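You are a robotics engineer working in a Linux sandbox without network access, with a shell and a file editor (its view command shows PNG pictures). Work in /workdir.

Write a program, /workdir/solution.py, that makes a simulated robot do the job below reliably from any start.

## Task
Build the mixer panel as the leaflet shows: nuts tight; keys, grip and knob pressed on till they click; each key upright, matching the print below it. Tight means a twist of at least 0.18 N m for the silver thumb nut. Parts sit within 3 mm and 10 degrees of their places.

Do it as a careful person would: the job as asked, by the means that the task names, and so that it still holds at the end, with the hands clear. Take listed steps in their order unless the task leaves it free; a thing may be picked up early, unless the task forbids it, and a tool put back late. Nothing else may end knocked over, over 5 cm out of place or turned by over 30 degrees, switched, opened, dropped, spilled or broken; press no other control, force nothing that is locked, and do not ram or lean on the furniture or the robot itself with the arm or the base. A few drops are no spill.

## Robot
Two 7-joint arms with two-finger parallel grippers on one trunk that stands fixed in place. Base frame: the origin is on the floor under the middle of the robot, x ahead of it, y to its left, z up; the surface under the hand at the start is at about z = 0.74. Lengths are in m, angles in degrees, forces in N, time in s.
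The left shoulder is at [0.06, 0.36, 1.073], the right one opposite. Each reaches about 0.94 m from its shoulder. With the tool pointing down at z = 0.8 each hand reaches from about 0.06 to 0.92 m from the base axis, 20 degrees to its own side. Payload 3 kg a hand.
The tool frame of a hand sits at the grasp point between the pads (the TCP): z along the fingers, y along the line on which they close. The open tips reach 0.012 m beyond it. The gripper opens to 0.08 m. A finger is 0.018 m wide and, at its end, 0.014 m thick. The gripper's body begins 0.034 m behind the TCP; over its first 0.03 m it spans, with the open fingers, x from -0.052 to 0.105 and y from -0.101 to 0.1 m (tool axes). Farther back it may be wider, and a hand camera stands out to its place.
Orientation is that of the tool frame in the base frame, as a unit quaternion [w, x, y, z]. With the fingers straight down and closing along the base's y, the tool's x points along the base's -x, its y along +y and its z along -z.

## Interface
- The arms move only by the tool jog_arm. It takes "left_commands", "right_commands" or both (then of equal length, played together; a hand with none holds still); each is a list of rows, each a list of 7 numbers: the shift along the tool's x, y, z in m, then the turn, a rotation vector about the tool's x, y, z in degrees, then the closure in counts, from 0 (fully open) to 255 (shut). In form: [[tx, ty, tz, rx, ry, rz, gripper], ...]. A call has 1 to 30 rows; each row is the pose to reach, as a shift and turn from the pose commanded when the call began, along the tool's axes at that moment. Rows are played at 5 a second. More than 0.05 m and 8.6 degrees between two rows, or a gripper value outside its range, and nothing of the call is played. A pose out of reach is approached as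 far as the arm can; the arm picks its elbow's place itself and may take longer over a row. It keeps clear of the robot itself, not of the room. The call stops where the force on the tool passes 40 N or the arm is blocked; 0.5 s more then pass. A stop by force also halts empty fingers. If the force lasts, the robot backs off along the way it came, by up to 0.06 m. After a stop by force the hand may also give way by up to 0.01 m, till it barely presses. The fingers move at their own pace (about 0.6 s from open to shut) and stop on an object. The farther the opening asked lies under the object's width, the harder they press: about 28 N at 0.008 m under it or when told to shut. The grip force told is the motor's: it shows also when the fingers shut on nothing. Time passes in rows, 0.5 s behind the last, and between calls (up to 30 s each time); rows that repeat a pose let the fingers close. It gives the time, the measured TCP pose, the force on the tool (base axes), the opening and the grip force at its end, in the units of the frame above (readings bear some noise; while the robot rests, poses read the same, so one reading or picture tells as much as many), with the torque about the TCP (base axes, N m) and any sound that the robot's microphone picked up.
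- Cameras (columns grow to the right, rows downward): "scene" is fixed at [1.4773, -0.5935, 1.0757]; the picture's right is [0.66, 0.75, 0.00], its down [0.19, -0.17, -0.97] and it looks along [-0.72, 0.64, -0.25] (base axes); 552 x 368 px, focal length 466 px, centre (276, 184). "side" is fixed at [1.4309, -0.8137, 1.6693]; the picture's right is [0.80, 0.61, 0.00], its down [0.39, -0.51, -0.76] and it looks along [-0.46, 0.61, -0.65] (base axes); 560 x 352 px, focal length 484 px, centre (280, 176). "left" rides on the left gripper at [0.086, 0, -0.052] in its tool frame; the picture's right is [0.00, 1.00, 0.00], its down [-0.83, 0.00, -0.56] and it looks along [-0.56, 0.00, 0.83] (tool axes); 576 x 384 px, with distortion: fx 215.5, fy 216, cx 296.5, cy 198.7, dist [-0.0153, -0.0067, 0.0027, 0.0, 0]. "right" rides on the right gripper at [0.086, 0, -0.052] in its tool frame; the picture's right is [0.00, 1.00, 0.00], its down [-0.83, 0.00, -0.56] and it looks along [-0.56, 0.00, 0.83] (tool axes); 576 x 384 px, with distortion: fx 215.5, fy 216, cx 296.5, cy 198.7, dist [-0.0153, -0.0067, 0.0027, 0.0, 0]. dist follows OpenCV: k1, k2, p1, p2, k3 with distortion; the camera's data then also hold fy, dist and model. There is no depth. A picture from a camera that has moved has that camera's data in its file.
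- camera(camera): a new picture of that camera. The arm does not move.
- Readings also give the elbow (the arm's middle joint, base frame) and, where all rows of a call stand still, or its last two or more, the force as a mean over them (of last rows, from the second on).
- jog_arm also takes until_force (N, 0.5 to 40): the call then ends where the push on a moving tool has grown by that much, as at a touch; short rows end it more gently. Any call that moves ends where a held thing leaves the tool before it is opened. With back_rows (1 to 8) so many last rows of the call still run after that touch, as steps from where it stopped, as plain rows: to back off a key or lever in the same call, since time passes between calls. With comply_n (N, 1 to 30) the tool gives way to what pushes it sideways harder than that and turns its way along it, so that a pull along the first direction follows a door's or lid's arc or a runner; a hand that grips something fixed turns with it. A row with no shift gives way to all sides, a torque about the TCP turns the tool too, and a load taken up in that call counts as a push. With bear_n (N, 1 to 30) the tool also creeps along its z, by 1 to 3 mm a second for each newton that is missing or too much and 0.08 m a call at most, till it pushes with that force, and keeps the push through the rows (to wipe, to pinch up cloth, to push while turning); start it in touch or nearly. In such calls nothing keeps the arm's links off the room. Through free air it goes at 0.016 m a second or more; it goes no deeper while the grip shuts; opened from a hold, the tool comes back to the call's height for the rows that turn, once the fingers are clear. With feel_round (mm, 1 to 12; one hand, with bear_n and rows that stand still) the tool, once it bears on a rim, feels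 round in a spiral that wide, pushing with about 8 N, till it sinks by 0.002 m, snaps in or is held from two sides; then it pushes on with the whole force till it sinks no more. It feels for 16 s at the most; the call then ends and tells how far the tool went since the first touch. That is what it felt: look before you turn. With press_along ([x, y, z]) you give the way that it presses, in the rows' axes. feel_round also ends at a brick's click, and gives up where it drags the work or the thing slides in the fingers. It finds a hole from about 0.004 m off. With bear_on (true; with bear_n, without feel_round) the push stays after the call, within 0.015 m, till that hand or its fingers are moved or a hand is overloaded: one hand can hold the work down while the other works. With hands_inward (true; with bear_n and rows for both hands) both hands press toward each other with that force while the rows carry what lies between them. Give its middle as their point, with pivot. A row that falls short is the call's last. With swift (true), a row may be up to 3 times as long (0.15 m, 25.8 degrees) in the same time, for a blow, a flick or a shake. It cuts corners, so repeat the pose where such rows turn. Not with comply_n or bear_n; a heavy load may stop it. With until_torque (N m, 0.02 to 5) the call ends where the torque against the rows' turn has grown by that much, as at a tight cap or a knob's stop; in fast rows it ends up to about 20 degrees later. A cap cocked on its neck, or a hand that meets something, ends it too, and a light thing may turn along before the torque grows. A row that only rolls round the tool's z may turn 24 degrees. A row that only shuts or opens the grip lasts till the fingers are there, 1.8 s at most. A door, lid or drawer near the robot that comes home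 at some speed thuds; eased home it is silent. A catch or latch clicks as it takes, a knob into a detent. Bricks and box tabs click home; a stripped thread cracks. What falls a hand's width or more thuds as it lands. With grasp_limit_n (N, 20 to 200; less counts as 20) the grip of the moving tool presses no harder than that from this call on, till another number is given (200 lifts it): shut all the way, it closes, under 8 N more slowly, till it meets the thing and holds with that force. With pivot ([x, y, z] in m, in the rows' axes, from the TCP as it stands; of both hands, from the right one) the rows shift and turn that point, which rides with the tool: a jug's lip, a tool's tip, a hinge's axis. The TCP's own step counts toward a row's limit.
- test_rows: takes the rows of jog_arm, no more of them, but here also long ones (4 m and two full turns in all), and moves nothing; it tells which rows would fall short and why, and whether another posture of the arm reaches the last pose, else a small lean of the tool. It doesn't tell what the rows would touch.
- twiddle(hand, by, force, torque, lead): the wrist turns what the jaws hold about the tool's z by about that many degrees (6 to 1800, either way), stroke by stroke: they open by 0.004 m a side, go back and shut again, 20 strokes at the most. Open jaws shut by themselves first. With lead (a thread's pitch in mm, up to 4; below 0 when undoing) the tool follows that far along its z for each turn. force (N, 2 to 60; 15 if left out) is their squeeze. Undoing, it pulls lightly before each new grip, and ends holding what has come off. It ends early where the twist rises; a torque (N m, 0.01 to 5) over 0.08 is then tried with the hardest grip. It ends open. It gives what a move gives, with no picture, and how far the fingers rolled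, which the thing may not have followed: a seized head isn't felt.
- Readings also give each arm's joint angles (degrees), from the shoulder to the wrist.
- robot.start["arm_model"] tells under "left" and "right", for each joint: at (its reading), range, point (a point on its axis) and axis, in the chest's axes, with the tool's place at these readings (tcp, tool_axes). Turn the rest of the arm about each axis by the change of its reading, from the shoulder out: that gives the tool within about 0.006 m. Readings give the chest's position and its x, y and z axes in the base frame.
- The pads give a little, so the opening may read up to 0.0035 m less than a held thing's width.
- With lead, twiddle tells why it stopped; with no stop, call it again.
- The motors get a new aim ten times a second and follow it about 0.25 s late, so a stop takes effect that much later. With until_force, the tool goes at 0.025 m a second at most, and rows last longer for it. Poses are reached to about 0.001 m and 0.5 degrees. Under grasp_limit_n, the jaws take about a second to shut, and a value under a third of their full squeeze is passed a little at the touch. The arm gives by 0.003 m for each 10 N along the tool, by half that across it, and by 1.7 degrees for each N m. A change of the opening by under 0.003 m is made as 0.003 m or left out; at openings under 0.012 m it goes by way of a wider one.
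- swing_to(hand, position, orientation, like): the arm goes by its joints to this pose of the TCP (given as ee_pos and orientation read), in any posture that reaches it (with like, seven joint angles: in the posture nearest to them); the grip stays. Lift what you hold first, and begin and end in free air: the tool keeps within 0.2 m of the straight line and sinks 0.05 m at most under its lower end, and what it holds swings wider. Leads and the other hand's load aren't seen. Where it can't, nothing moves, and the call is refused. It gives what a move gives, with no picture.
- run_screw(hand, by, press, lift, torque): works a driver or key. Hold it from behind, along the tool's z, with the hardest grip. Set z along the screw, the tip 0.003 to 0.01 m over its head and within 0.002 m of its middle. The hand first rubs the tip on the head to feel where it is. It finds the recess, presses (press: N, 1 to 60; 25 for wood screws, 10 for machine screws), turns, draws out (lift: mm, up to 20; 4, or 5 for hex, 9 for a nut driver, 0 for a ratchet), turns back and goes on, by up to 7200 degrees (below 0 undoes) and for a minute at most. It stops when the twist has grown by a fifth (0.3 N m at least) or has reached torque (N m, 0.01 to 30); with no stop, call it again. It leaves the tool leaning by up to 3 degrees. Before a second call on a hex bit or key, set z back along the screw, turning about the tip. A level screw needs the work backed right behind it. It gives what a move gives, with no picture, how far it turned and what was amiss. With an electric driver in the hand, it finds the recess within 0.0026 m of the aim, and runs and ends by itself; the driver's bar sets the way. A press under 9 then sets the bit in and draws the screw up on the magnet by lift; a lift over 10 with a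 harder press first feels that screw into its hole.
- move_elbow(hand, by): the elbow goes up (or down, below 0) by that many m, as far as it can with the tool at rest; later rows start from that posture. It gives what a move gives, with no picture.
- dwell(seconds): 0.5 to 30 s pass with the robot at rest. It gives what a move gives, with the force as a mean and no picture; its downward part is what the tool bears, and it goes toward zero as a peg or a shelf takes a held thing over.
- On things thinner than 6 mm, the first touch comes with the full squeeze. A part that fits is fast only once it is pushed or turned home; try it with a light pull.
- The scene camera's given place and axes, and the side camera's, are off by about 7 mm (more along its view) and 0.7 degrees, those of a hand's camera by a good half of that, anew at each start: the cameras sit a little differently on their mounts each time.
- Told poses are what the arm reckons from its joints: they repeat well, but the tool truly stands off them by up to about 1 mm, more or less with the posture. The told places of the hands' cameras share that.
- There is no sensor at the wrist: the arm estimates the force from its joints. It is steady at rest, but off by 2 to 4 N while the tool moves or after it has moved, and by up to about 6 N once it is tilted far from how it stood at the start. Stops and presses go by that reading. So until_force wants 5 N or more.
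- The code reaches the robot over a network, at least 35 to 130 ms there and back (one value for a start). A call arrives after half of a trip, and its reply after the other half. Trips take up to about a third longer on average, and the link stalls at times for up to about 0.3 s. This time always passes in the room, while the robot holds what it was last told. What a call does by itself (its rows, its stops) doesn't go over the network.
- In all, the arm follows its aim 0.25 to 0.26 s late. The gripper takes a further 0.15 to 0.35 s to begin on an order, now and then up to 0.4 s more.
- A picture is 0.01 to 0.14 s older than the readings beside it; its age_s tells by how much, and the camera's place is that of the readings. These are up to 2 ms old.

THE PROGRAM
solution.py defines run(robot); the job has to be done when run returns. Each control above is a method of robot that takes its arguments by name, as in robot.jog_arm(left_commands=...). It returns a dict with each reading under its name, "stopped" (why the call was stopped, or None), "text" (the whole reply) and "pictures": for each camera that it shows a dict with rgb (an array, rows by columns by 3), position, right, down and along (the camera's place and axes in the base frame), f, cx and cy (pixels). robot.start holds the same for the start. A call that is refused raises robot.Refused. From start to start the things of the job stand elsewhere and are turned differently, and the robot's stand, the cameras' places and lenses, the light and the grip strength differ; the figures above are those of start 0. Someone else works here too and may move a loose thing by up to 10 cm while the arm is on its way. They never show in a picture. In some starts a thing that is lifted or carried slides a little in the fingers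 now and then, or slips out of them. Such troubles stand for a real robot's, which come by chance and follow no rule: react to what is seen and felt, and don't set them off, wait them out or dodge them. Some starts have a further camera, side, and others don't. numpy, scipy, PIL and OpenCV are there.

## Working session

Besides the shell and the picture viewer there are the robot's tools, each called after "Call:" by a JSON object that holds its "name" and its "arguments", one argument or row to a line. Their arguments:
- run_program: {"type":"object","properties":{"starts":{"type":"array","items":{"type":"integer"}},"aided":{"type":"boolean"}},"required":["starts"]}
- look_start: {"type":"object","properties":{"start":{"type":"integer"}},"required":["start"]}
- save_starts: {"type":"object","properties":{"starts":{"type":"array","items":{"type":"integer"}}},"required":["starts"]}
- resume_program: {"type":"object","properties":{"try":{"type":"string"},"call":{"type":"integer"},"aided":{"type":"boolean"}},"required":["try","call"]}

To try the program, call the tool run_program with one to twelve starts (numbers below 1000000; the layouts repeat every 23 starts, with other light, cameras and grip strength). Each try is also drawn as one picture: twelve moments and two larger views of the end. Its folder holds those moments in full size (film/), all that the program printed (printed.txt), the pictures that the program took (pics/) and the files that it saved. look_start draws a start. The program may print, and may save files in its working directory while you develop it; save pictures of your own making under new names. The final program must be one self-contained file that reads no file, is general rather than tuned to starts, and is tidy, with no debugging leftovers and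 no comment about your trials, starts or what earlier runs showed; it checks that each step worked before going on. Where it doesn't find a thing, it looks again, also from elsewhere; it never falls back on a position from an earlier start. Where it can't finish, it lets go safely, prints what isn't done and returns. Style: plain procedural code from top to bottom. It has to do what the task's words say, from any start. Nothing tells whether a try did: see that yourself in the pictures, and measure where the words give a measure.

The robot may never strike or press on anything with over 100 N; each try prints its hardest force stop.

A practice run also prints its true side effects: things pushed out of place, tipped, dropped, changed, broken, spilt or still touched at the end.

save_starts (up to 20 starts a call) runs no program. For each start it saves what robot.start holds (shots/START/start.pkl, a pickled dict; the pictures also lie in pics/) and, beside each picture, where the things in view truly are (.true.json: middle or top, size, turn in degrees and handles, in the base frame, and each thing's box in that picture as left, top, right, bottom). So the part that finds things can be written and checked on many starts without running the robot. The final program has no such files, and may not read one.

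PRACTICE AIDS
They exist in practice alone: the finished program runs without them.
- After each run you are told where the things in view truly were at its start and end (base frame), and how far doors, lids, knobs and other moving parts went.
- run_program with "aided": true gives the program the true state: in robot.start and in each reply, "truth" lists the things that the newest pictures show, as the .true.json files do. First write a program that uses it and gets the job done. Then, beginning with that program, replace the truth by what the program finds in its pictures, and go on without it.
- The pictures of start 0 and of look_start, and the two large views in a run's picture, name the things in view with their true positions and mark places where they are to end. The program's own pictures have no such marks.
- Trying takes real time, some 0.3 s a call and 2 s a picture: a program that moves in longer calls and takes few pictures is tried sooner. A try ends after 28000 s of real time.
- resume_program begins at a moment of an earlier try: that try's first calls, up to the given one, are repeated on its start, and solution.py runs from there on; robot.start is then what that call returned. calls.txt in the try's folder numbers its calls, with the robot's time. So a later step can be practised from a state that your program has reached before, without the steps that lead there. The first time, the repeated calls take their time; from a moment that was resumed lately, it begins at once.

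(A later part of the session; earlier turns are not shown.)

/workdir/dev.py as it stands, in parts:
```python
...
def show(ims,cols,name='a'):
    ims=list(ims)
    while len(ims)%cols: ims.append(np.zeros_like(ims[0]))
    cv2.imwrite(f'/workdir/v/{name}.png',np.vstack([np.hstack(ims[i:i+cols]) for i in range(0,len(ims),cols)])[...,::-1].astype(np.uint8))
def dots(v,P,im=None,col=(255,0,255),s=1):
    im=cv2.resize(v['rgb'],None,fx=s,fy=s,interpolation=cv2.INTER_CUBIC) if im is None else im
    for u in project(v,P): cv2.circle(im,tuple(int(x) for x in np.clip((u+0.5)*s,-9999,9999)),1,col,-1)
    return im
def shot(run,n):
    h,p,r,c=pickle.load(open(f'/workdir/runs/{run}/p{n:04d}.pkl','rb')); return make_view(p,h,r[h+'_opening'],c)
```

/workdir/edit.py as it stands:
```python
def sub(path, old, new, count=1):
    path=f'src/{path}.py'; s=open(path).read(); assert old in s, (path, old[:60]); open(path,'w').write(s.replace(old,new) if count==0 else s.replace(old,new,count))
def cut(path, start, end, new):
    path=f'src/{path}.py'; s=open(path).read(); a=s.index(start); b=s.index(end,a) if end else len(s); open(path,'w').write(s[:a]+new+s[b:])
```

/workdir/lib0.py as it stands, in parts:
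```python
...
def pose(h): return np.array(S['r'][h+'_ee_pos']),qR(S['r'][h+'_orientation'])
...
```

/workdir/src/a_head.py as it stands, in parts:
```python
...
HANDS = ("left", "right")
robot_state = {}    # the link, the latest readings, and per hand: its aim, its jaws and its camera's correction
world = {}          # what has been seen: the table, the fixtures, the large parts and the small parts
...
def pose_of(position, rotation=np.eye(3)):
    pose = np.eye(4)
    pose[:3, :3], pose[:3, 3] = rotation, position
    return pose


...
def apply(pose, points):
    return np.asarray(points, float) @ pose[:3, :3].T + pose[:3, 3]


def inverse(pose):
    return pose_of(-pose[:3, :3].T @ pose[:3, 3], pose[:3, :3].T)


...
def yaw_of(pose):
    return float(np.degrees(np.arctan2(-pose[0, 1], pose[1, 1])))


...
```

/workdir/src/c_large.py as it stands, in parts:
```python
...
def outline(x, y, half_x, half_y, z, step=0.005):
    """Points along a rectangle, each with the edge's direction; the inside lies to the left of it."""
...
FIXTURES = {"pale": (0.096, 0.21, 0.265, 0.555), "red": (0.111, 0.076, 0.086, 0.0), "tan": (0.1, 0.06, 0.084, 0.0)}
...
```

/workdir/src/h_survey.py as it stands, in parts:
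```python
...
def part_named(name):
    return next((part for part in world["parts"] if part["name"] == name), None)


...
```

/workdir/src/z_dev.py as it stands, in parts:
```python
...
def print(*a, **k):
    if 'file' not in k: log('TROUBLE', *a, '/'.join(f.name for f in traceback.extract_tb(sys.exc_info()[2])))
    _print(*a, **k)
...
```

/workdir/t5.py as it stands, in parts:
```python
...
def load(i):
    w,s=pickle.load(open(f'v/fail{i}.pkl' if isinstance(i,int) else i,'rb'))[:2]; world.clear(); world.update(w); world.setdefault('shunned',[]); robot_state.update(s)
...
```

```bash
cd /workdir; grep -E "TROUBLE|>> (take|put_down|examine|search)|DONE|swing_to|move_elbow" runs/027_start58/log.txt | tail -48 | cut -c1-190; cat t5.py; cat plot.py | head -30
```

```text
[735 2081s] >> take ('green 2', 'left', 0, np.float64(3.0), [-0.1, -0.4, -0.6, 6.5, -3.2, -2.8]) 14.0s
[744 2097s] DONE press_on ('green',)
[754 2112s] >> take ('yellow', 'left', 0, np.float64(1.1), [0.4, -0.1, -0.1, 0.0, 0.0, 5.5]) 13.4s
[763 2126s] DONE press_on ('yellow',)
[766 2133s] >> examine ('white', 0, '[671.0, -256.1, 740.0] y-71.5 t0.0') 9.2s
[778 2168s] >> take ('white', 'right', 0, np.float64(2.6), [-0.1, 0.3, 0.6, 3.6, -2.7, 1.2]) 22.9s
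[780 2173s] move_elbow right 0 g/put_down/travel {'by': 0.020877759417878394} [709.6, -4.7, 781.8] F [-2.3, 1.7, -0.2] o 0.0173 34.2  
[781 2174s] swing_to right 0 g/put_down/travel {'position': [0.7101597272584098, -0.0047204658439462715, 0.7824], 'orientation': [0.0020770844235228634, -0.2582273238533113, 0.96608159773742
[784 2180s] >> put_down ('white', '[709.5, -5.2, 740.0] y119.9 t0.0') 15.0s
[793 2198s] >> take ('white', 'left', 0, np.float64(1.4), [-0.4, -0.5, 0.3, 1.9, -0.5, -0.6]) 13.7s
[802 2213s] DONE press_on ('white',)
[812 2228s] >> take ('knob', 'left', 0, np.float64(1.2), [-0.1, 0.1, 0.5, 1.9, -0.5, 2.0]) 12.0s
[821 2242s] DONE press_on ('knob',)
[829 2256s] >> take ('grip', 'left', 0, np.float64(1.9), [0.2, 0.0, -0.4, -3.7, -4.2, -2.5]) 12.8s
[833 2266s] >> put_down ('grip', '[645.7, 476.7, 748.0] y165.5 t90.0') 9.3s
[837 2270s] move_elbow left 0 g/take/travel {'by': 0.016448708012567703} [652.1, 498.7, 786.0] F [1.2, -0.5, -2.1] o 0.055 0.0  
[841 2277s] >> take ('grip', 'left', 22, np.float64(4.3), [0.2, -0.1, -0.2, 2.9, -1.5, -4.4]) 10.3s
[845 2288s] >> put_down ('grip', '[653.8, 503.2, 748.0] y-15.0 t90.0') 13.5s
[847 2290s] move_elbow left 0 examine/look_from/travel {'by': 0.019190903602341436} [660.0, 545.5, 796.9] F [0.4, -0.4, -3.2] o 0.08 0.0  
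[848 2291s] >> examine ('grip', 0, '[651.3, 494.5, 740.0] y-15.3 t0.0') 11.8s
[856 2311s] >> take ('grip', 'left', 0, np.float64(1.0), [-0.3, 0.4, -0.0, 0.0, 0.0, 5.1]) 15.2s
[859 2316s] TROUBLE the left hand does not get to its place attempt/press_on/bring_over/travel
[863 2324s] >> put_down ('grip', '[651.5, 494.3, 740.0] y-15.3 t0.0') 8.9s
[866 2328s] >> examine ('grip', 0, '[651.3, 494.1, 740.0] y-16.0 t0.0') 12.3s
[874 2351s] >> take ('grip', 'left', 0, np.float64(1.9), [-0.2, -0.7, -0.2, 0.5, -4.0, -0.8]) 16.1s
[877 2356s] TROUBLE the left hand does not get to its place attempt/press_on/bring_over/travel
[881 2365s] >> put_down ('grip', '[651.0, 493.3, 740.0] y-15.1 t0.0') 5.5s
[891 2379s] >> search grip 11.9s
[894 2388s] >> examine ('grip', 0, '[651.1, 494.9, 740.0] y-15.6 t0.0') 13.9s
[902 2410s] >> take ('grip', 'left', 0, np.float64(2.2), [-0.3, 0.1, -0.8, -0.7, 5.6, 1.5]) 11.8s
[905 2418s] move_elbow left 0 press_on/bring_over/travel {'by': 0.021440233961991018} [745.1, 267.1, 835.4] F [0.3, -0.7, -2.1] o 0.0432 33.4  
[907 2421s] TROUBLE the left hand does not get to its place attempt/press_on/bring_over/travel
[910 2429s] move_elbow left 0 g/put_down/travel {'by': 0.025742672878375172} [652.0, 495.1, 789.8] F [0.1, 0.3, -2.0] o 0.0432 33.5  
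[913 2436s] >> put_down ('grip', '[652.2, 495.6, 740.0] y-15.6 t0.0') 10.2s
[916 2439s] >> examine ('grip', 0, '[652.1, 494.8, 740.0] y-16.0 t0.0') 11.8s
[924 2463s] >> take ('grip', 'left', 0, np.float64(2.7), [-0.6, -0.3, 0.3, -0.3, 2.0, -3.4]) 12.5s
[927 2469s] TROUBLE the left hand does not get to its place attempt/press_on/bring_over/travel
[931 2478s] >> put_down ('grip', '[654.7, 495.6, 740.0] y164.6 t0.0') 6.3s
[941 2492s] >> search grip 14.4s
[944 2501s] >> examine ('grip', 0, '[654.4, 495.9, 740.0] y-15.7 t0.0') 16.5s
[944 2501s] TROUBLE no hand can bring the grip to its place attempt/press_on/bring_over/plan_small
[944 2501s] TROUBLE no hand can bring the grip to its place attempt/press_on/bring_over/plan_small
[953 2524s] >> search grip 20.3s
[953 2524s] TROUBLE no hand can bring the grip to its place attempt/press_on/bring_over/plan_small
[953 2524s] TROUBLE no hand can bring the grip to its place attempt/press_on/bring_over/plan_small
[962 2540s] >> search grip 15.9s
[962 2540s] TROUBLE no hand can bring the grip to its place attempt/press_on/bring_over/plan_small
[962 2540s] TROUBLE giving up. Not done: pressing on a grip part. run/attempt/attempt
from dev import *
import sys
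def why(hand,pose,op,boxes):
    a=posture(hand,pose)
    if a is None: return (-1,'reach')
    g={'fing':apply(pose,fingers_at(op)),'palm':apply(pose,PALM)}; F=boxes_of(fixture_rows())
    r=[(min(least_distance(v,boxes),v[:,2].min()-TABLE),k+('F' if least_distance(v,F)<=least_distance(v,boxes) else '')) for k,v in g.items()]+[(least_distance(a['limbs'],boxes,a['radius']),'limb')]
    return min(r)
def load(i):
    w,s=pickle.load(open(f'v/fail{i}.pkl' if isinstance(i,int) else i,'rb'))[:2]; world.clear(); world.update(w); world.setdefault('shunned',[]); robot_state.update(s)
def explain(i,name):
    load(i)
    p=min((p for p in loose_parts() if p['name']==name or p['kind']==name),key=lambda p:np.linalg.norm(place_of(p)-panel()[:3,3]))
    print(i,name,place_of(p).round(3),'leaflet local',apply(inverse(world['fixtures'][0][1]),place_of(p)).round(3))
    B=obstacles(p)
    place=PLACES.get(p['name']) or STUDS[sum(q['fitted'] for q in small_parts())]
    for h in HANDS:
        S=sorted(((min(why(h,raised(q@H,u),w_+.011,B) for u in (0,.02,.05)),round(tilt_of(q@H)),round(yaw_of(q@H))) for H,w_,c in holds(p['kind'],p['pose']) for q in twins(p['kind'],p['pose'])),reverse=True)
        T=sorted(((min(why(h,raised(q@H,u),w_+.006,B) for u in (0,.02,.05)),round(tilt_of(q@H)),round(yaw_of(q@H))) for H,w_,c in holds(p['kind'],panel()) for q in twins(p['kind'],seat(*place,HOME[p['kind']])) if tilt_of(q@H)<24 and c<3),reverse=True)
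        f=lambda S:[(round(a*1e3),b,c,d) for (a,b),c,d in S[:4]]
        print('  ',h,f(S),f(T))
if __name__=='__main__':
  for a in sys.argv[1:]: i,n=a.split(':'); explain(int(i) if i.isdigit() else i,n)
from dev import *
def plot(extra=(),name='map',pts=()):
    S=700; im=np.full((int(1.0*S),int(1.7*S),3),255,np.uint8)
    px=lambda p:(int((0.85-p[1])*S),int((1.2-p[0])*S))
    def box(r,col):
        x,y,c,s,a,b=r[:6]; P=[(x+c*u*a-s*v*b,y+s*u*a+c*v*b) for u,v in((1,1),(1,-1),(-1,-1),(-1,1))]
        cv2.polylines(im,[np.array([px(p) for p in P])],True,col,1)
    for r in obstacles(): box(r,(0,0,0))
    for r in extra: box(r,(255,0,0))
    for p in small_parts(): cv2.putText(im,p['kind'][:2],px(place_of(p)),0,.4,(0,0,255))
    for p in pts: cv2.circle(im,px(p),2,(0,160,0),-1)
    for h in HANDS: cv2.circle(im,px(shoulder_of(h)),int(.775*S),(200,200,0),1)
    show([im],1,name)
```

```bash
cd /workdir; cat src/k_shift.py | sed -n 1,235p
```

```text
# ---------------------------------------------------------------- making room

UPRIGHT_REACH = 0.775   # how far from its shoulder a hand works with the fingers straight down


def footprint_row(kind, pose, margin=0.0):
    return box_row(pose, (0, 0, *HALF_SIZE[kind], 0.05), margin)


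def solid_rows(part):
    """The boxes that a large part has to stay clear of when it slides."""
    return boxes_of(fixture_rows(), [footprint_row(other["kind"], other["pose"]) for other in world["parts"]
                                     if other["kind"] in BLOCKS and other is not part and not other["fitted"]])


def in_the_way(zone):
    """The loose small parts that lie in a zone of boxes."""
    return [part for part in loose_parts()
            if distances(place_of(part)[None], zone).min() < (0.026 if part["kind"] == "grip" else 0.015)]


def free_spots(part, zone, prices):
    """Places on the table with room round them, outside a zone; the cheapest first."""
    spots = np.stack([MAP_X, MAP_Y, np.full_like(MAP_X, TABLE)], -1)[::3, ::3].reshape(-1, 3)
    reach = np.min([stretch(hand, spots) for hand in HANDS], 0)
    spots = spots[(cell_values(world["inland"], spots) > 0.04) & (reach < 0.84) & (reach > 0.3) & (spots[:, 0] > 0.3)]
    room = distances(spots, np.vstack([obstacles(part), zone])).min(1) - (0.012 if part["kind"] == "grip" else 0)
    spots, room = spots[room > 0.022], room[room > 0.022]
    cramped = (0.07 - distances(spots, boxes_of(fixture_rows())).min(1, initial=1)).clip(0)
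    chosen = []
    for spot in spots[np.argsort(prices(spots) + (0.045 - room).clip(0) * 25 + 15 * cramped)]:
        if all(np.linalg.norm(spot - other) > 0.028 for other in chosen):
            chosen.append(spot)
            yield spot


def set_aside(part, zone, prices, then=None, roll=None):
    """Move a small part to a free spot; then(pose) tells whether what is to follow can be done from there."""
    kind, pose = part["kind"], part["pose"]
    taking = workable(part, ways_to_hold(kind, pose), "source", twins(kind, pose), 16 if roll is None else None)
    if not taking and then is None and roll is None:
        taking = workable(part, ways_to_hold(kind, pose, awkward=True), "source", twins(kind, pose), 6)
    roll = roll_of(pose) if roll is None else roll
    for spot in itertools.islice(free_spots(part, zone, prices), 25 if taking else 0):
        targets = [resting(kind, *spot[:2], yaw, roll) for yaw in range(0, 360, 15)]
        for _ in range(1 if kind in ("nut", "knob") and roll == 0 else 8):
            plan = best_way(part, taking, "target", targets)
            if plan is None:
                break
            if then is None or then(plan["target"]):
                carry_to_table(part, plan)
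                return True
            targets = [target for target in targets if gap(target, plan["target"])[1] > 25]
    return False


def prices_near(place, hands=None):
    """Prices of spots: low near a place, and where one hand works easily, or else each of the given hands."""
    def prices(spots):
        shortfalls = {hand: (0.04 - cell_values(work_margin(hand), spots)).clip(0) for hand in HANDS}
        if hands is None:
            return np.linalg.norm(spots - place, axis=1) + 3 * np.minimum(*shortfalls.values())
        return 0.2 * np.linalg.norm(spots - place, axis=1) + sum(8 * shortfalls[hand] for hand in hands)
    return prices


def clear_out(zone, reserved):
    """Move the small parts that lie in a zone to spots outside the reserved one."""
    while in_the_way(zone):
        for part in sorted(in_the_way(zone), key=lambda p: min(effort(h, tool_pose(place_of(p), 0)) for h in HANDS)):
            if not confirm(part) or set_aside(part, np.vstack([zone, reserved]), prices_near(place_of(part))):
                break
        else:
            if not make_room_round(in_the_way(zone)[0], np.vstack([zone, reserved])):
                raise NoWay("a small part can't be moved out of the way")


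def make_room_round(part, zone):
    """Move a neighbour away from a small part that no hand can take. Tells whether there was one to move."""
    place = place_of(part)
    around = boxes_of(zone, [box_row(flat_pose(*place[:2], 0), (0, 0, 0.04, 0.04, 0.02), 0)])
    for other in sorted(loose_parts(), key=lambda other: np.linalg.norm(place_of(other) - place))[1:]:
        if np.linalg.norm(place_of(other) - place) < 0.06 and (not confirm(other) or set_aside(other, around, prices_near(place))):
            return True
    return False


# ---------------------------------------------------------------- sliding the chassis into reach

SLIDING_RADIUS = 0.135  # the lever of the table's friction against turning
STROKE_STEP = 0.02


def placed(states, points):
    """Points of the chassis, for states of x, y and yaw in radians."""
    cos, sin = np.cos(states[:, 2:]), np.sin(states[:, 2:])
    x, y = np.array(points)[:, :2].T
    return np.stack([states[:, :1] + cos * x - sin * y, states[:, 1:2] + sin * x + cos * y], -1)


def local_places(states, points):
    """Where places on the table lie in the chassis' frame, for each state."""
    cos, sin = np.cos(states[:, 2:]), np.sin(states[:, 2:])
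    x, y = np.moveaxis(points - states[:, None, :2], -1, 0)
    return np.stack([cos * x + sin * y, cos * y - sin * x], -1)


def room_map(boxes):
    """Per cell, the distance to these boxes at the table's level."""
    cells = np.stack([MAP_X, MAP_Y, np.full_like(MAP_X, TABLE)], -1).reshape(-1, 3)
    return np.min([distances(cells, np.array([box]))[:, 0] for box in boxes] + [np.full(len(cells), 1.0)], 0).reshape(MAP_X.shape)


def work_margin(hand):
    """Per cell, by how much the hand can work there with the fingers straight down; below 0 where it can't."""
    if hand not in world["margins"]:
        fixtures, cells = boxes_of(fixture_rows()), np.stack([MAP_X, MAP_Y], -1)
        coarse = np.full(MAP_X[::5, ::5].shape, 0.05, np.float32)
        for cell in map(tuple, np.argwhere(stretch(hand, cells[::5, ::5]) < UPRIGHT_REACH + 0.03)):
            place = np.append(cells[::5, ::5][cell], TABLE + 0.04)
            arm = posture(hand, tool_pose(place, bearing(hand, place)))
            if arm is not None:
                coarse[cell] = least_distance(arm["limbs"], fixtures, arm["radius"])
        world["margins"][hand] = np.min([ndimage.map_coordinates(coarse, np.indices(MAP_X.shape) / 5, order=1, mode="nearest") - 0.01,
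                                        UPRIGHT_REACH - stretch(hand, cells), stretch(hand, cells) - 0.3, MAP_X - 0.27,
                                        room_map(fixtures) - 0.068], 0)
    return world["margins"][hand]


def common_ground():
    """Places on the table where one hand can pass a small part to the other."""
    both = (np.minimum(*map(work_margin, HANDS)) > 0.004) & (world["inland"] > 0.04)
    return np.c_[MAP_X[both], MAP_Y[both], np.full(both.sum(), TABLE)]


def work_left():
    """The places on the panel where something is still to be done."""
    done = [part["name"] for part in small_parts() if part["fitted"]]
    return [stud for stud in STUDS if not (nut_on(stud) or {}).get("tight")] \
        + [place for name, place in PLACES.items() if name not in done]


def margin_of(states):
    """By how much the work left lies where the hands can do it, and the chassis leaves common ground free."""
    margin = cell_values(np.maximum(*map(work_margin, HANDS)), placed(states, work_left())).min(1)
    if len(common_ground()):
        ends = cv2.convexHull(common_ground()[:, :2].astype(np.float32))[:, 0]
        margin = np.minimum(margin, (np.abs(local_places(states, ends)) - HALF_SIZE["chassis"]).max((1, 2)) - 0.04)
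    return margin


def drawbacks(states, least):
    """What it costs, in strokes, to go on with the chassis standing so; infinite where the next work can't be done.

    For the board and the plate alone it may stand where it has to be moved on from. It should not bar their
    way, nor stand beyond the hand on whose side they lie.
    """
    margin = margin_of(states)
    costs = np.where(margin > least, 60 * (0.015 - margin).clip(0), 9 if flats_left() else np.inf)
    for part in flats_left():
        place = apply(part["pose"], [*HANDLES[part["kind"]], 0])
        own = [hand for hand in HANDS if cell_values(work_margin(hand), place) > 0.02] \
            or [min(HANDS, key=lambda hand: stretch(hand, place))]
        reached = {hand: cell_values(work_margin(hand), placed(states, [HANDLES[part["kind"]]])[:, 0]) > least for hand in HANDS}
        costs += np.where(np.any([reached[hand] for hand in own], 0), 0, np.where(reached["left"] | reached["right"], 3, np.inf))
        crossed = np.vstack([apply(pose, outline(0, 0, *HALF_SIZE[part["kind"]], 0, 0.05)[:, :3]) for pose in corridor(part)])
        barring = np.abs(local_places(states[costs < np.inf], crossed[:, :2])) - HALF_SIZE["chassis"] < 0.005 + least
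        costs[costs < np.inf] += 12 * barring.all(-1).any(1)
    return costs


def spread(states):
    """States as points whose distance tells how far the studs have to go."""
    return np.c_[states[:, :2], 0.14 * np.cos(states[:, 2]), 0.14 * np.sin(states[:, 2])]


def dragged(states, studs, pulls):
    """The states after these studs are pulled a short way: the chassis trails like a sledge on a rope."""
    for _ in range(2):
        cos, sin = np.cos(states[:, 2]), np.sin(states[:, 2])
        lever = np.c_[cos * studs[:, 0] - sin * studs[:, 1], sin * studs[:, 0] + cos * studs[:, 1]]
        yaw = states[:, 2] + (lever[:, 0] * pulls[:, 1] - lever[:, 1] * pulls[:, 0]) / 2 / (SLIDING_RADIUS ** 2 + (lever ** 2).sum(1))
        cos, sin = np.cos(yaw), np.sin(yaw)
        states = np.c_[states[:, :2] + lever + pulls / 2
                       - np.c_[cos * studs[:, 0] - sin * studs[:, 1], sin * studs[:, 0] + cos * studs[:, 1]], yaw]
    return states


def plan_strokes(chassis, banned):
    """Pulls on the studs that bring the chassis into reach: for each the stud and the poses on the way."""
    start = np.array([[*chassis["pose"][:2, 3], np.radians(yaw_of(chassis["pose"]))]])
    best = (drawbacks(start, -0.004)[0] - 1, [])
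    if best[0] < 1:
        return []
    fixtures = room_map(fixture_rows())
    rim = outline(0, 0, *HALF_SIZE["chassis"], 0, 0.04)[:, :2].tolist() + (np.sign(STUDS) * HALF_SIZE["chassis"]).tolist()
    room = np.minimum(room_map(solid_rows(chassis)), world["inland"])
    needed = np.minimum(0.02, cell_values(room, placed(start, rim))[0] - 0.004)
    goals = np.stack(np.meshgrid(np.arange(0.3, 0.85, 0.01), np.arange(-0.5, 0.5, 0.02), np.radians(range(0, 360, 6))), -1)
    goals = goals.reshape(-1, 3)[cell_values(room, placed(goals.reshape(-1, 3), rim)).min(1) > 0.02]
    goals = KDTree(np.c_[spread(goals), drawbacks(goals, 0.002).clip(0, 300) / 35])
    small = np.array([place_of(part)[:2] for part in loose_parts()]).reshape(-1, 2)
    moves = np.array([(*stud, *(STROKE_STEP * heading(angle)[:2])) for stud in STUDS for angle in range(0, 360, 20)])
    beam, paths, costs, touched = start, [[]], np.zeros(1), np.zeros((1, len(small)), bool)
    for depth in range(9):
        parent, move = (index.ravel() for index in np.indices((len(beam), len(moves))))
        states, cost, swept, ends = beam[parent], costs[parent] + 1, touched[parent], []
        first = placed(states, STUDS)[np.arange(len(move)), move // 18]
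        for count in range(1, 13):
            states = dragged(states, moves[move, :2], moves[move, 2:])
            stud = first + count * moves[move, 2:]
            reach = np.min([np.maximum(stretch(hand, first), stretch(hand, stud)) for hand in HANDS], 0)
            good = (cell_values(room, placed(states, rim)) > needed).all(1) & (reach < 0.835) & (stud[:, 0] > 0.25) \
                & (np.minimum(cell_values(fixtures, stud), cell_values(fixtures, first)) > 0.045)
            if depth == 0:
                good &= ~np.isin(move, banned)
            swept = swept | (np.abs(local_places(states, small)) - HALF_SIZE["chassis"] < 0.035).all(-1)
            parent, move, states, cost, swept, first, reach = (
                column[good] for column in (parent, move, states, cost, swept, first, reach))
            ends.append((parent, move, np.full(len(move), count), states, cost + 0.04 * count + 8 * (reach - 0.78).clip(0), swept))
        parent, move, count, states, cost, swept = (np.concatenate(column) for column in zip(*ends))
        if not len(states):
            break
        total = cost + 0.8 * swept.sum(1) + drawbacks(states, 0.002)
        if total.min() < best[0]:
            k = np.argmin(total)
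            best = (total[k], paths[parent[k]] + [(move[k], count[k])])
        if cost.min() + 1 + 0.8 * swept[np.argmin(total)].sum() > best[0]:
            break
        order = np.argsort(cost + 0.4 * swept.sum(1) + 35 * goals.query(np.c_[spread(states), np.zeros(len(states))])[0])
        keep = order[np.sort(np.unique((states[order] / [0.02, 0.02, 0.08]).round(), axis=0, return_index=True)[1])[:200]]
        beam, costs, touched = states[keep], cost[keep], swept[keep]
        paths = [paths[parent[k]] + [(move[k], count[k])] for k in keep]
```

```bash
cd /workdir; sed -n 235,480p src/k_shift.py
```

```text
        paths = [paths[parent[k]] + [(move[k], count[k])] for k in keep]
    if best[0] == np.inf:
        raise NoWay("the chassis can't be brought into reach")
    strokes, state = [], start
    for move, count in best[1]:
        poses = [flat_pose(*state[0, :2], np.degrees(state[0, 2]))]
        for _ in range(count):
            state = dragged(state, moves[[move], :2], moves[[move], 2:])
            poses.append(flat_pose(*state[0, :2], np.degrees(state[0, 2])))
        strokes.append((move, moves[move, :2], poses))
    return strokes


def hook_for(stud, yaw, pitch, way):
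    """How to pull a stud: the tool's pose, taken from the stud's foot, and the jaws' openings for coming and for pulling.

    The stud lies loosely between the jaws, since a pinched one jams. Where it would slip out along the pads, the
    jaws push it with their sides instead. Gives None if the way suits neither.
    """
    radius, top, floor = (NUT_RADIUS, HOME["nut"] + NUT_TOP, 0.035) if nut_on(stud) else \
        (0.003, STUD_TOP, 0.0325 if part_named("plate")["fitted"] else WALL_TOP + 0.003)
    tool, along_pads = tool_pose(np.zeros(3), yaw, pitch), way @ heading(yaw)
    ahead = heading(yaw) * (1 if along_pads > 0 else -1)
    sides = apply(tool, [(x, 0, z) for x in (-0.009, 0.009) for z in np.arange(0.012, -0.02, -0.001)])
    tool = raised(tool, floor - sides[:, 2].min())
    beside = sides[sides[:, 2] + tool[2, 3] < top] @ ahead
    if abs(along_pads) < 0.4:
        return shifted(tool, -beside.mean() * ahead), 2 * radius + 0.018, 2 * radius + 0.007
    if abs(along_pads) > 0.9:
        return shifted(tool, -(beside.max() + radius + 0.0045) * ahead), radius, radius
    return None


def stud_grip(stud, poses):
    """A hand, its poses and its jaws' openings for pulling a stud along; None if no hand can."""
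    moving = [part for part in world["parts"] if part["fitted"] or part["kind"] == "chassis"]
    own = [boxes_of(*(part_rows({**part, "pose": pose @ inverse(panel()) @ part["pose"]}) for part in moving)) for pose in poses]
    others, places, choices = obstacles(*moving), [apply(pose, [*stud, 0]) for pose in poses], []
    way = unit(places[-1] - places[0])
    for hand, yaw, pitch in itertools.product(HANDS, range(0, 360, 10), (0, -15, 20, 32)):
        hook = hook_for(stud, yaw, pitch, way)
        tools = [shifted(hook[0], place) for place in places] if hook else []
        arms = [posture(hand, tool) for tool in tools[:1] + tools[-1:]]
        if hook and all(arms) and abs(arms[0]["roll"] - arms[1]["roll"]) < 120 and not is_shunned(hand, tools[0]):
            skew = abs(way @ heading(yaw)) ** 2
            choices.append((max(arm["strain"] for arm in arms) + abs(pitch) / 20 + effort(hand, tools[0]) / 4
                            + min(8 * skew, 9 - 8 * skew), hand, tools, *hook[1:]))
    for _, hand, tools, wide, narrow in sorted(choices, key=lambda choice: choice[0]):
        if all(clearance(hand, tool, wide, rows) > -0.0005 and clearance(hand, tool, wide, others) > 0.004
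               for tool, rows in zip(tools, own)):
            return hand, tools, wide, narrow
    return None


def corridor(part):
    """The poses through which the board or the plate may have to come closer."""
    hand = min(HANDS, key=lambda hand: stretch(hand, place_of(part)))
    way = max(0.0, stretch(hand, apply(part["pose"], [*HANDLES[part["kind"]], 0])) - 0.77)
    return [shifted(part["pose"], -share * way * heading(bearing(hand, place_of(part)))) for share in (0, 0.5, 1)]


def corridors():
    return boxes_of([footprint_row(part["kind"], pose) for part in flats_left() for pose in corridor(part)])


def wedged(pose, parts=None):
    """The small parts that would lie in a narrow gap between a fixture and the chassis at this pose."""
    return [part for part in parts or loose_parts()
            if distances(place_of(part)[None], boxes_of(fixture_rows())).min(initial=1) < 0.05
            and distances(place_of(part)[None], boxes_of([footprint_row("chassis", pose)])).min() < 0.09]


def pull_stud(stud, poses, hand, tools, wide, narrow):
    """Draw the chassis through these poses by a stud, and look how far it has come."""
    first, way = apply(panel(), [*stud, 0]), (tools[-1] - tools[0])[:3, 3]
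    start = shifted(tools[0], first - apply(poses[0], [*stud, 0]))
    travel(hand, raised(start, 0.03), wide)
    if lower(hand, start, 0, 12) > 0.004:
        shun(hand, start)
        raise Moved("something is in the way at the chassis' stud")
    set_jaws(hand, narrow)
    stroke = line(start, shifted(tools[-1], 0.005 * unit(way)), 0.008)
    play(hand, line(start, stroke[0], 0.003) + stroke[1:] + stroke[-1:])
    move_panel(poses[np.argmin([gap(tool, tcp(hand))[0] for tool in tools])])
    slide(hand, shifted(robot_state[hand]["aim"], -0.004 * unit(way)), jaws=wide)
    slide(hand, raised(robot_state[hand]["aim"], 0.035))
    inspect_panel([hand])
    if (apply(panel(), [*stud, 0]) - first) @ way < 0.4 * way @ way:
        shun(hand, start)


def bring_chassis():
    """Slide the chassis, a stud at a time, to where the hands reach what is to be done next."""
    chassis, banned = part_named("chassis"), []
    for _ in range(30):
        strokes = plan_strokes(chassis, banned)
        if not strokes:
            return
        move, stud, poses = strokes[0]
        zone = np.array([footprint_row("chassis", pose, 0.018) for pose in poses[1:]])
        reserved = boxes_of([footprint_row("chassis", pose, 0.025) for stroke in strokes for pose in stroke[2]], corridors())
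        for part in wedged(poses[-1]) + wedged(strokes[-1][2][-1]):
            if wedged(poses[-1], [part]) + wedged(strokes[-1][2][-1], [part]) and confirm(part):
                set_aside(part, reserved, prices_near(place_of(part)))
        clear_out(zone, reserved)
        grip = stud_grip(stud, poses)
        if grip is None:
            banned.append(move)
            continue
        inspect_panel(grip[:1], grip[1][0])
        if gap(panel(), poses[0])[0] < 0.006 and gap(panel(), poses[0])[1] < 2:
            pull_stud(stud, poses, *grip)
            banned = []
    raise Trouble("the chassis does not come into reach")


# ---------------------------------------------------------------- bringing the board or the plate into reach

def rim_of(kind, pose):
    return apply(pose, np.vstack([outline(0, 0, *HALF_SIZE[kind], 0, 0.02)[:, :3],
                                  np.c_[np.sign(STUDS) * HALF_SIZE[kind], np.zeros(4)]]))


def fingertip_drag(part, hand, shift):
    """The tool's pose and opening for pressing both fingertips on bare spots of a flat part; None if there is none."""
    kind, pose = part["kind"], part["pose"]
    uneven = BLOCKS[kind][1:] + ([(*at, 0.007, 0.007, 0) for at in KEY_PLACES.values()] + [(*FADER_PLACE, 0.01, 0.027, 0),
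                                 (*KNOB_PLACE, 0.007, 0.007, 0)] if kind == "plate" else [])
    spots = np.array(list(itertools.product(np.arange(-0.13, 0.131, 0.01), np.arange(-0.0675, 0.068, 0.0025), [0.0])))
    outward, choices = bearing(hand, place_of(part)), []
    for yaw, opening in itertools.product(np.arange(0, 360, 15) + yaw_of(pose), (0.08, 0.05, 0.025)):
        arm = (opening / 2 + 0.007) * heading(yaw + 90 - yaw_of(pose))
        bare = np.ones(len(spots), bool)
        for tips in (spots - arm, spots + arm):
            bare &= within(*tips.T[:2], (0, 0, *HALF_SIZE[kind]), -0.007)
            bare &= ~np.any([within(*tips.T[:2], block, 0.013 if block[4] else 0.005) for block in uneven], 0)
        places = apply(pose, spots[bare])
        lever = np.abs((places - place_of(part)) @ unit(cross(UP, shift))) / (opening / 2 + 0.007)
        facing = np.cos(np.radians(yaw - outward))
        for pitch in (0, -18, 22, 34):
            excess = stretch(hand, places) + 0.2 * facing * np.sin(np.radians(pitch)) - 0.755
            costs = 0.6 * lever + (excess.clip(0) / 0.025) ** 2 + abs(pitch) / 25 + (0.08 - opening) * 15
            choices += [(costs[k], places[k], yaw, pitch, opening) for k in np.argsort(costs)[:3] if excess[k] < 0.05]
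    others = obstacles(part)
    for _, place, yaw, pitch, opening in sorted(choices, key=lambda choice: choice[0])[:300]:
        tool = tool_pose(np.zeros(3), yaw, pitch)
        tip = min(apply(tool, [[x, 0, 0.012] for x in (-0.009, 0, 0.009)]), key=lambda point: point[2] + 1e-4 * abs(point[0]))
        tool[:3, 3] = place + 0.002 * UP - (tip if pitch else -0.012 * UP)
        if all(clearance(hand, shifted(tool, share * shift + 0.0035 * UP), opening,
                         np.vstack([others, part_rows({**part, "pose": shifted(pose, share * shift)})])) > 0
               for share in (0, 0.5, 1)) and posture(hand, tool) and posture(hand, raised(tool, 0.04)):
            return tool, opening
    return None


def drag_closer(part, hand):
    """Press on a flat part with both fingertips and draw it to where the hand reaches its handle."""
    kind, solids = part["kind"], solid_rows(part)
    handle = apply(part["pose"], [*HANDLES[kind], 0])
    needed = np.minimum(0.015, distances(rim_of(kind, part["pose"]), solids).min(1) - 0.003)
    choices = []
    for angle in np.arange(-90, 91, 10) + bearing(hand, handle) + 180:
        for length in np.arange(0.01, 0.4, 0.01):
            rim = rim_of(kind, shifted(part["pose"], length * heading(angle)))
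            if (distances(rim, solids).min(1) < needed).any() or cell_values(world["inland"], rim).min() < 0.005:
                break
            left = stretch(hand, handle + length * heading(angle)) - 0.755
            if left < 0 or left < stretch(hand, handle) - 0.785:
                zone = np.array([footprint_row(kind, shifted(part["pose"], way * heading(angle)), 0.008)
                                 for way in np.linspace(0.01, length, 8)])
                choices.append((length + 0.08 * len(in_the_way(zone)) + 8 * max(0.0, left), length * heading(angle), zone))
            if left < 0:
                break
    for _, shift, zone in sorted(choices, key=lambda choice: choice[0])[:12]:
        if in_the_way(zone):
            clear_out(zone, np.vstack([corridors(), footprint_row("chassis", part_named("chassis")["pose"], 0.01)]))
        press = fingertip_drag(part, hand, shift)
        if press is None:
            continue
        tool, opening = press
        before = part["pose"]
        inspect(part, [hand], tool)
        if gap(before, part["pose"])[0] > 0.005 or gap(before, part["pose"])[1] > 2:
            return
        travel(hand, raised(tool, 0.03), opening)
        if lower(hand, tool, 0.003, 6) < 0.003:
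            start = tcp(hand)
            robot_state[hand]["aim"] = start
            play(hand, [start] * 4 + line(start, shifted(start, shift), 0.008), bear_n=12,
                 press_along=[float(value) for value in -start[2, :3]])
            part["pose"] = shifted(part["pose"], (tcp(hand) - start)[:3, 3] * [1, 1, 0])
        slide(hand, raised(tcp(hand), 0.04))
        inspect(part, [hand])
        return
    raise NoWay(f"the {part['name']} can't be drawn closer")


def turn_on_table(part, target):
    """Put a flat part down anew, so that a hand can take it from there to the target."""
    kind, solids = part["kind"], solid_rows(part)
    handle, choices = apply(part["pose"], [*HANDLES[kind], 0]), []
    ways = [(hand, hold) for hand in HANDS for hold, _, cost in holds(kind, target) if cost < 1]
    first = [(hand, hold) for hand, hold in ways if posture(hand, part["pose"] @ hold)]
    last = [(hand, hold) for hand, hold in ways if posture(hand, target @ hold)]
    for x, y, yaw in itertools.product(np.arange(-0.24, 0.13, 0.03), np.arange(-0.39, 0.4, 0.03), range(0, 360, 15)):
        pose = flat_pose(handle[0] + x, handle[1] + y, yaw) @ pose_of([-HANDLES[kind][0], -HANDLES[kind][1], 0])
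        choices.append((np.hypot(x, y) + gap(pose, part["pose"])[1] / 900, pose))
    fitting = []
    for cost, pose in sorted(choices, key=lambda choice: choice[0]):
        rim = rim_of(kind, pose)
        if cell_values(world["inland"], rim).min() > 0.005 and distances(rim, solids).min() > 0.015 \
                and all(any(posture(hand, pose @ hold) for hand, hold in ends) for ends in (first, last)):
            zone = np.array([footprint_row(kind, pose, 0.008)])
            fitting.append((cost + 0.08 * len(in_the_way(zone)), pose, zone))
            if len(fitting) == 150:
                break
    for _, pose, zone in sorted(fitting, key=lambda choice: choice[0])[:40]:
        if plan_carry(part, part["pose"], [pose]) and plan_carry(part, pose, [target], True):
            clear_out(zone, np.array([footprint_row("chassis", part_named("chassis")["pose"], 0.01)]))
            plan = plan_carry(part, part["pose"], [pose])
            if plan is not None:
                carry_to_table(part, plan)
                return
    raise NoWay(f"no hand can take the {part['name']} to its place")


def plan_flat(part, target):
    """A plan to carry a flat part to the target; the part is drawn closer or turned till there is one."""
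    for _ in range(6):
        plan = plan_carry(part, part["pose"], [target], True)
        handle = apply(part["pose"], [*HANDLES[part["kind"]], 0])
        hand = min(HANDS, key=lambda hand: stretch(hand, handle))
        far = stretch(hand, handle) > 0.77 and not is_askew(part["pose"])
        if plan is not None and (plan["cost"] < 4.5 or not far):
            return plan
        if far:
            try:
                drag_closer(part, hand)
            except Trouble:
                if plan is None:
                    raise
                return plan
        else:
            turn_on_table(part, target)
    raise Trouble(f"the {part['name']} does not come into reach")
```

```bash
cd /workdir; grep -E "^\[(85[6-9]|860|87[4-7]|90[3-7]|92[5-7]) " runs/027_start58/log.txt | cut -c1-330; grep -A1 -E "^\[(857|859) .*jog" runs/027_start58/log.txt | grep '^   ' | cut -c1-400;  grep -c "does not get to its place" runs/02[0-7]*/log.txt | grep -v ':0'
```

```text
[856 2309s] jog_arm left 5 g/take/slide  [650.7, 494.5, 793.6] F [1.0, -1.1, -4.1] o 0.0432 33.6  
[856 2311s] >> take ('grip', 'left', 0, np.float64(1.0), [-0.3, 0.4, -0.0, 0.0, 0.0, 5.1]) 15.2s
[857 2311s] jog_arm left 13 press_on/bring_over/travel  [744.6, 266.0, 833.4] F [-0.1, -0.6, -1.1] o 0.0432 33.2  
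[858 2314s] jog_arm left 2 press_on/bring_over/travel  [745.5, 267.1, 834.5] F [0.6, -0.9, -1.5] o 0.0432 33.7  
[859 2315s] jog_arm left 2 press_on/bring_over/travel  [745.4, 266.8, 834.4] F [0.7, -1.3, -1.9] o 0.0432 34.5  
[859 2316s] TROUBLE the left hand does not get to its place attempt/press_on/bring_over/travel
[860 2316s] jog_arm left 13 g/put_down/travel  [651.3, 494.0, 789.3] F [0.5, -1.7, -1.0] o 0.0432 33.9  
[874 2350s] jog_arm left 5 g/take/slide  [652.9, 494.3, 794.5] F [0.8, 0.6, -1.8] o 0.015 34.3  
[874 2351s] >> take ('grip', 'left', 0, np.float64(1.9), [-0.2, -0.7, -0.2, 0.5, -4.0, -0.8]) 16.1s
[875 2351s] jog_arm left 13 press_on/bring_over/travel  [746.5, 267.3, 834.0] F [0.7, -1.7, -2.7] o 0.015 33.9  
[876 2354s] jog_arm left 2 press_on/bring_over/travel  [745.6, 267.5, 835.2] F [0.9, 0.3, -2.4] o 0.015 34.4  
[877 2356s] jog_arm left 2 press_on/bring_over/travel  [745.4, 267.5, 834.3] F [1.0, 0.4, -2.8] o 0.015 34.1  
[877 2356s] TROUBLE the left hand does not get to its place attempt/press_on/bring_over/travel
[903 2410s] jog_arm left 30 press_on/bring_over/travel  [739.5, 281.9, 856.3] F [1.3, 0.1, -2.4] o 0.0432 33.4  
[904 2416s] jog_arm left 5 press_on/bring_over/travel  [744.8, 267.4, 835.2] F [1.0, -0.8, -2.5] o 0.0432 33.8  
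[905 2418s] move_elbow left 0 press_on/bring_over/travel {'by': 0.021440233961991018} [745.1, 267.1, 835.4] F [0.3, -0.7, -2.1] o 0.0432 33.4  
[906 2419s] jog_arm left 2 press_on/bring_over/travel  [746.1, 267.1, 834.2] F [0.0, 0.9, -2.1] o 0.0432 34.3  
[907 2420s] jog_arm left 2 press_on/bring_over/travel  [745.1, 267.2, 834.3] F [0.2, 0.1, -3.2] o 0.0432 33.6  
[907 2421s] TROUBLE the left hand does not get to its place attempt/press_on/bring_over/travel
[925 2463s] jog_arm left 16 press_on/bring_over/travel  [744.5, 267.2, 833.1] F [-0.3, -0.5, -2.2] o 0.0152 33.5  
[926 2467s] jog_arm left 2 press_on/bring_over/travel  [746.3, 266.9, 834.9] F [0.3, -0.9, -3.0] o 0.0152 34.1  
[927 2468s] jog_arm left 2 press_on/bring_over/travel  [744.9, 267.3, 834.7] F [0.2, -0.1, -1.5] o 0.0152 34.1  
[927 2469s] TROUBLE the left hand does not get to its place attempt/press_on/bring_over/travel
runs/027_start58/log.txt:4
```

```bash
cd /workdir; grep -n -A12 "def move_panel\|def panel\b\|def seat" src/h_survey.py | head -60; cat > t42.py <<'E'
from t5 import *
for r,c in (('027_start58','cp_19'),('027_start56','cp_end'),('027_start63','cp_end'),('027_start53','cp_end')):
    load(f'runs/{r}/{c}.pkl'); print(r,[np.linalg.det(part_named(n)['pose'][:3,:3])-1 for n in ('chassis','board','plate')],[np.linalg.det(robot_state[h]['aim'][:3,:3])-1 for h in HANDS])
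E
python3 t42.py
```

```text
29:def panel():
30-    return part_named("chassis")["pose"]
31-
32-
33:def seat(x, y, z):
34-    return panel() @ pose_of([x, y, z])
35-
36-
37-def nut_on(stud):
38-    return next((part for part in small_parts() if part["fitted"] and part["kind"] == "nut"
39-                 and np.linalg.norm(apply(inverse(panel()), place_of(part))[:2] - stud) < 0.01), None)
40-
41-
42-def top_layer():
43-    return next(part for part in map(part_named, reversed(BLOCKS)) if part and (part["fitted"] or part["kind"] == "chassis"))
44-
45-
--
55:def move_panel(pose):
56-    """Enter the chassis' pose; what is fitted moves with it."""
57-    change = flat_pose(*pose[:2, 3], yaw_of(pose)) @ inverse(panel())
58-    for part in world["parts"]:
59-        if part["fitted"] or part["kind"] == "chassis":
60-            part["pose"] = change @ part["pose"]
61-
62-
63-def overview():
64-    """Views of the whole table from high above."""
65-    views, near = [], min(HANDS, key=lambda hand: gap(robot_state[hand]["aim"], resting_pose(hand))[0] < 0.02)
66-    for hand in sorted(HANDS, key=lambda hand: hand != near):
67-        for x, y, pitch in ((0.74, 0.22, 3), (0.52, 0.33, 25)):
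027_start58 [np.float64(-0.0019657530816554747), np.float64(-0.0019657530816554747), np.float64(-0.0019657530816554747)] [np.float64(4.440892098500626e-16), np.float64(-1.1102230246251565e-16)]
027_start56 [np.float64(-2.098214268997367e-09), np.float64(-2.098214268997367e-09), np.float64(-2.098214268997367e-09)] [np.float64(-1.1102230246251565e-16), np.float64(-1.1102230246251565e-16)]
027_start63 [np.float64(-3.610987469038207e-07), np.float64(-3.610987469038207e-07), np.float64(-3.610987469038207e-07)] [np.float64(-1.1102230246251565e-16), np.float64(-1.1102230246251565e-16)]
027_start53 [np.float64(3.89101530773317e-07), np.float64(3.89101530773317e-07), np.float64(3.89101530773317e-07)] [np.float64(-1.1102230246251565e-16), np.float64(-1.1102230246251565e-16)]
```

```bash
cd /workdir; python3 - <<'E'
from edit import *
sub('a_head','''    return pose_of(-pose[:3, :3].T @ pose[:3, 3], pose[:3, :3].T)''','''    return np.linalg.inv(pose)''')
E
n=$(grep -n "not between" runs/027_start61/log.txt | cut -d: -f1); sed -n "$((n-40)),\$p" runs/027_start61/log.txt | grep -v '^     ' | grep -v "overview\|look_from/travel\|camera " | cut -c1-200; cat t20.py
```

```text
[411 1467s] >> measure_small ('red 3', '[590.9, -349.2, 740.0] y104.8 t0.0') 0.2s
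[412 1467s] jog_arm right 4 g/take/travel  [591.1, -349.1, 787.8] F [-0.4, -0.2, 1.0] o 0.0384 0.0  
[413 1468s] jog_arm right 8 g/take/slide {'until_force': 14} [590.9, -349.0, 758.1] F [1.4, 1.3, 1.0] o 0.0384 0.0  
[414 1470s] jog_arm right 3 g/take/set_jaws  [590.8, -349.0, 758.1] F [1.4, 1.3, 1.0] o 0.0175 37.8  
[415 1472s] jog_arm right 5 g/take/slide  [590.7, -349.2, 788.0] F [0.7, -0.4, 0.2] o 0.0175 38.0  
[415 1474s] >> take ('red 3', 'right', 0, np.float64(2.0), [-0.3, -0.0, -0.1, 0.4, 2.8, 3.1]) 17.6s
[416 1474s] jog_arm right 13 press_on/bring_over/travel  [705.7, -70.9, 801.7] F [1.0, 0.1, 0.5] o 0.0175 38.4  
[417 1477s] >> measure_panel [706.6, -45.3, 740.0] y96.3 t0.0 0.0s
[418 1477s] jog_arm right 2 press_on/bring_over/slide  [705.6, -71.1, 801.5] F [0.9, 0.0, 0.5] o 0.0175 38.8  
[419 1478s] jog_arm right 9 press_on/g/lower {'until_force': 8} [704.8, -71.0, 787.3] F [2.3, -0.9, 2.0] o 0.0175 37.8 STOP stopped in row 9 (right hand): the force on the tool changed by as much as w
[419 1480s] >> lower 1.2 5.6s
[420 1480s] jog_arm right 8 attempt/press_on/bear_down {'bear_n': 28, 'press_along': [-0.00015601310510082842, 0.0028242372359278175, 0.9999959996639718]} [704.6, -71.4, 785.9] F [-10.7, -6.8, 28.0] o
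[421 1482s] jog_arm right 3 press_on/let_go/set_jaws  [704.6, -71.4, 786.0] F [2.4, -0.9, 1.1] o 0.0246 0.1  
[422 1485s] jog_arm right 4 press_on/let_go/slide  [704.7, -71.1, 806.6] F [1.8, 2.3, 0.1] o 0.0246 0.0  
[422 1486s] DONE press_on ('red',)
[422 1486s] >> plan_strokes [] 0.0s
[425 1491s] >> measure_small ('red 2', '[493.0, -390.4, 740.0] y21.0 t0.0') 0.2s
[425 1491s] >> examine ('red 2', 0, '[493.0, -390.4, 740.0] y21.0 t0.0') 5.1s
[427 1499s] >> measure_panel [706.8, -45.1, 740.0] y96.4 t0.0 0.0s
[429 1502s] >> measure_small ('red 2', '[492.5, -390.3, 740.0] y21.2 t0.0') 0.2s
[430 1502s] jog_arm right 5 g/take/travel  [499.6, -384.5, 792.3] F [5.2, -2.1, 0.6] o 0.0368 0.1  
[431 1504s] jog_arm right 8 g/take/slide {'until_force': 14} [499.2, -384.3, 761.9] F [3.6, -1.0, 4.1] o 0.0368 0.1  
[432 1506s] jog_arm right 3 g/take/set_jaws  [499.2, -384.3, 761.9] F [3.6, -0.9, 4.2] o 0.0039 0.1  
[433 1508s] jog_arm right 3 g/take/set_jaws  [499.2, -384.3, 761.9] F [3.6, -1.0, 4.1] o 0.0368 0.1  
[433 1510s] TROUBLE the red 2 is not between the fingers attempt/press_on/bring_over/plan_small/set_aside/carry_to_table/g/take
[434 1510s] jog_arm right 6 attempt/free_hand/slide  [499.3, -383.8, 801.7] F [1.4, -1.4, -0.1] o 0.0368 0.1  
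[443 1524s] >> search green green green green grip knob red red red white yellow 14.8s
[443 1524s] >> plan_strokes [] 0.7s
[446 1533s] >> measure_small ('red 2', '[475.3, -407.8, 740.0] y90.8 t0.0') 0.2s
[446 1533s] >> examine ('red 2', 0, '[475.3, -407.8, 740.0] y90.8 t0.0') 7.0s
[446 1533s] TROUBLE no hand can bring the red 2 to its place attempt/press_on/bring_over/plan_small
[447 1533s] jog_arm right 6 attempt/free_hand/slide  [544.4, -349.0, 834.4] F [2.0, -0.5, -0.5] o 0.0796 0.0  
[456 1552s] >> search green green green green grip knob red red red white yellow 14.3s
[456 1552s] >> plan_strokes [] 0.7s
[456 1552s] TROUBLE no hand can bring the red 2 to its place attempt/press_on/bring_over/plan_small
[456 1552s] >> plan_strokes [] 0.8s
[456 1552s] TROUBLE no hand can bring the red 2 to its place attempt/press_on/bring_over/plan_small
[465 1575s] >> search green green green green grip knob red red red white yellow 20.2s
[465 1575s] >> plan_strokes [] 0.7s
[465 1575s] TROUBLE no hand can bring the red 2 to its place attempt/press_on/bring_over/plan_small
[465 1575s] >> plan_strokes [] 0.7s
[465 1575s] TROUBLE no hand can bring the red 2 to its place attempt/press_on/bring_over/plan_small
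[465 1575s] TROUBLE giving up. Not done: pressing on a red part, pressing on a red part, pressing on a red part, pressing on a green part, pressing on a green part, pressing on a green part, pressing 
[466 1575s] jog_arm left 2 run/run/travel  [499.7, 500.4, 1099.9] F [-1.1, 2.7, 0.7] o 0.0798 0.1  
[467 1587s] jog_arm right 6 run/run/travel  [500.3, -499.9, 1100.4] F [1.8, 0.6, 0.5] o 0.0796 0.1  
from t5 import *
a=sys.argv[1]; load(int(a) if a.isdigit() else a); p=part_named(sys.argv[2]); world["fixture margin"]=0; B=obstacles(p)
print(place_of(p).round(3), roll_of(p['pose']), axis_yaw(p['pose']))
for awk in (False,True):
  S=[]
  for way in ways_to_hold(p['kind'],p['pose'],awkward=awk):
    H,op=grasp_at(way,'source')
    for q in twins(p['kind'],p['pose']):
        S.append((min(why(way['hand'],raised(q@H,u),op,B) for u in (0,.02,.05)),way['hand'],round(tilt_of(q@H)),round(yaw_of(q@H)),round(way['aside']*1e3),round(way["width"]*1e3),round(np.linalg.norm(way["hold"][:2,3])*1e3)))
  print([(round(s[0][0]*1e3,1),s[0][1],*s[1:]) for s in sorted(S,reverse=True)[:12]])
```

```bash
cd /workdir; cat > t43.py <<'E'
from t5 import *
load('runs/027_start61/cp_end.pkl')
ims=[]
for n in (424,429,445,446):
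    try: v=shot('027_start61',n)
    except Exception as e: continue
    im=None
    for c,pose in world['fixtures']:
        f=FIXTURES[c]; P=apply(pose,np.vstack([outline(0,0,f[0],f[1],z,0.01)[:,:3] for z in (0,f[2])])); im=dots(v,P,im)
    ims.append(im)
show(ims,2)
print([(c,p[:3,3].round(3),round(yaw_of(p),1)) for c,p in world['fixtures']],FIXTURES)
E
python3 t43.py; ls runs/027_start61/p04[24]*; python3 t20.py runs/027_start61/cp_end.pkl "red 2"
```

```text
[('pale', array([ 0.429, -0.039,  0.74 ]), 0.4), ('red', array([ 0.441, -0.506,  0.74 ]), 178.1), ('tan', array([0.421, 0.379, 0.74 ]), 83.0)] {'pale': (0.096, 0.21, 0.265, 0.555), 'red': (0.111, 0.076, 0.086, 0.0), 'tan': (0.1, 0.06, 0.084, 0.0)}
runs/027_start61/p0425.pkl
runs/027_start61/p0427.pkl
runs/027_start61/p0429.pkl
runs/027_start61/p0441.pkl
runs/027_start61/p0443.pkl
runs/027_start61/p0446.pkl
runs/027_start61/p0449.pkl
[ 0.475 -0.408  0.748] 0 90.8280443457055
[(-21.3, 'palmF', 'right', 11, 91, 0, 18, 1), (-21.3, 'palmF', 'right', 11, 76, 0, 22, 1), (-21.3, 'limb', 'right', 22, 91, 0, 18, 2), (-21.7, 'limb', 'right', 22, 61, 0, 25, 2), (-22.4, 'palmF', 'right', 45, 31, 0, 25, 4), (-24.0, 'palmF', 'right', 0, -89, 0, 18, 0), (-24.0, 'palmF', 'right', 0, -104, 0, 22, 0), (-24.1, 'palmF', 'right', 34, 31, 0, 25, 3), (-25.7, 'palmF', 'right', 11, 61, 0, 25, 1), (-25.8, 'limb', 'right', 22, 76, 0, 22, 2), (-27.6, 'palmF', 'right', 11, 106, 0, 22, 1), (-31.4, 'palmF', 'right', 22, 31, 0, 25, 2)]
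[(-8.9, 'palmF', 'right', 49, 38, 0, 25, 10), (-10.7, 'palmF', 'right', 49, 46, 0, 25, 10), (-11.0, 'limb', 'right', 48, 46, 0, 25, 9), (-12.7, 'palmF', 'right', 16, -76, 0, 22, 2), (-12.8, 'palmF', 'right', 49, 38, 0, 25, 6), (-13.0, 'limb', 'right', 37, 55, 0, 25, 8), (-13.6, 'limb', 'right', 43, 38, 0, 25, 9), (-13.7, 'palmF', 'right', 49, 46, 0, 25, 6), (-14.3, 'palmF', 'right', 49, 31, 0, 24, 10), (-14.6, 'limb', 'right', 49, 53, 0, 25, 10), (-14.9, 'palmF', 'right', 43, 47, 0, 25, 9), (-15.1, 'limb', 'right', 43, 54, 0, 25, 9)]
```

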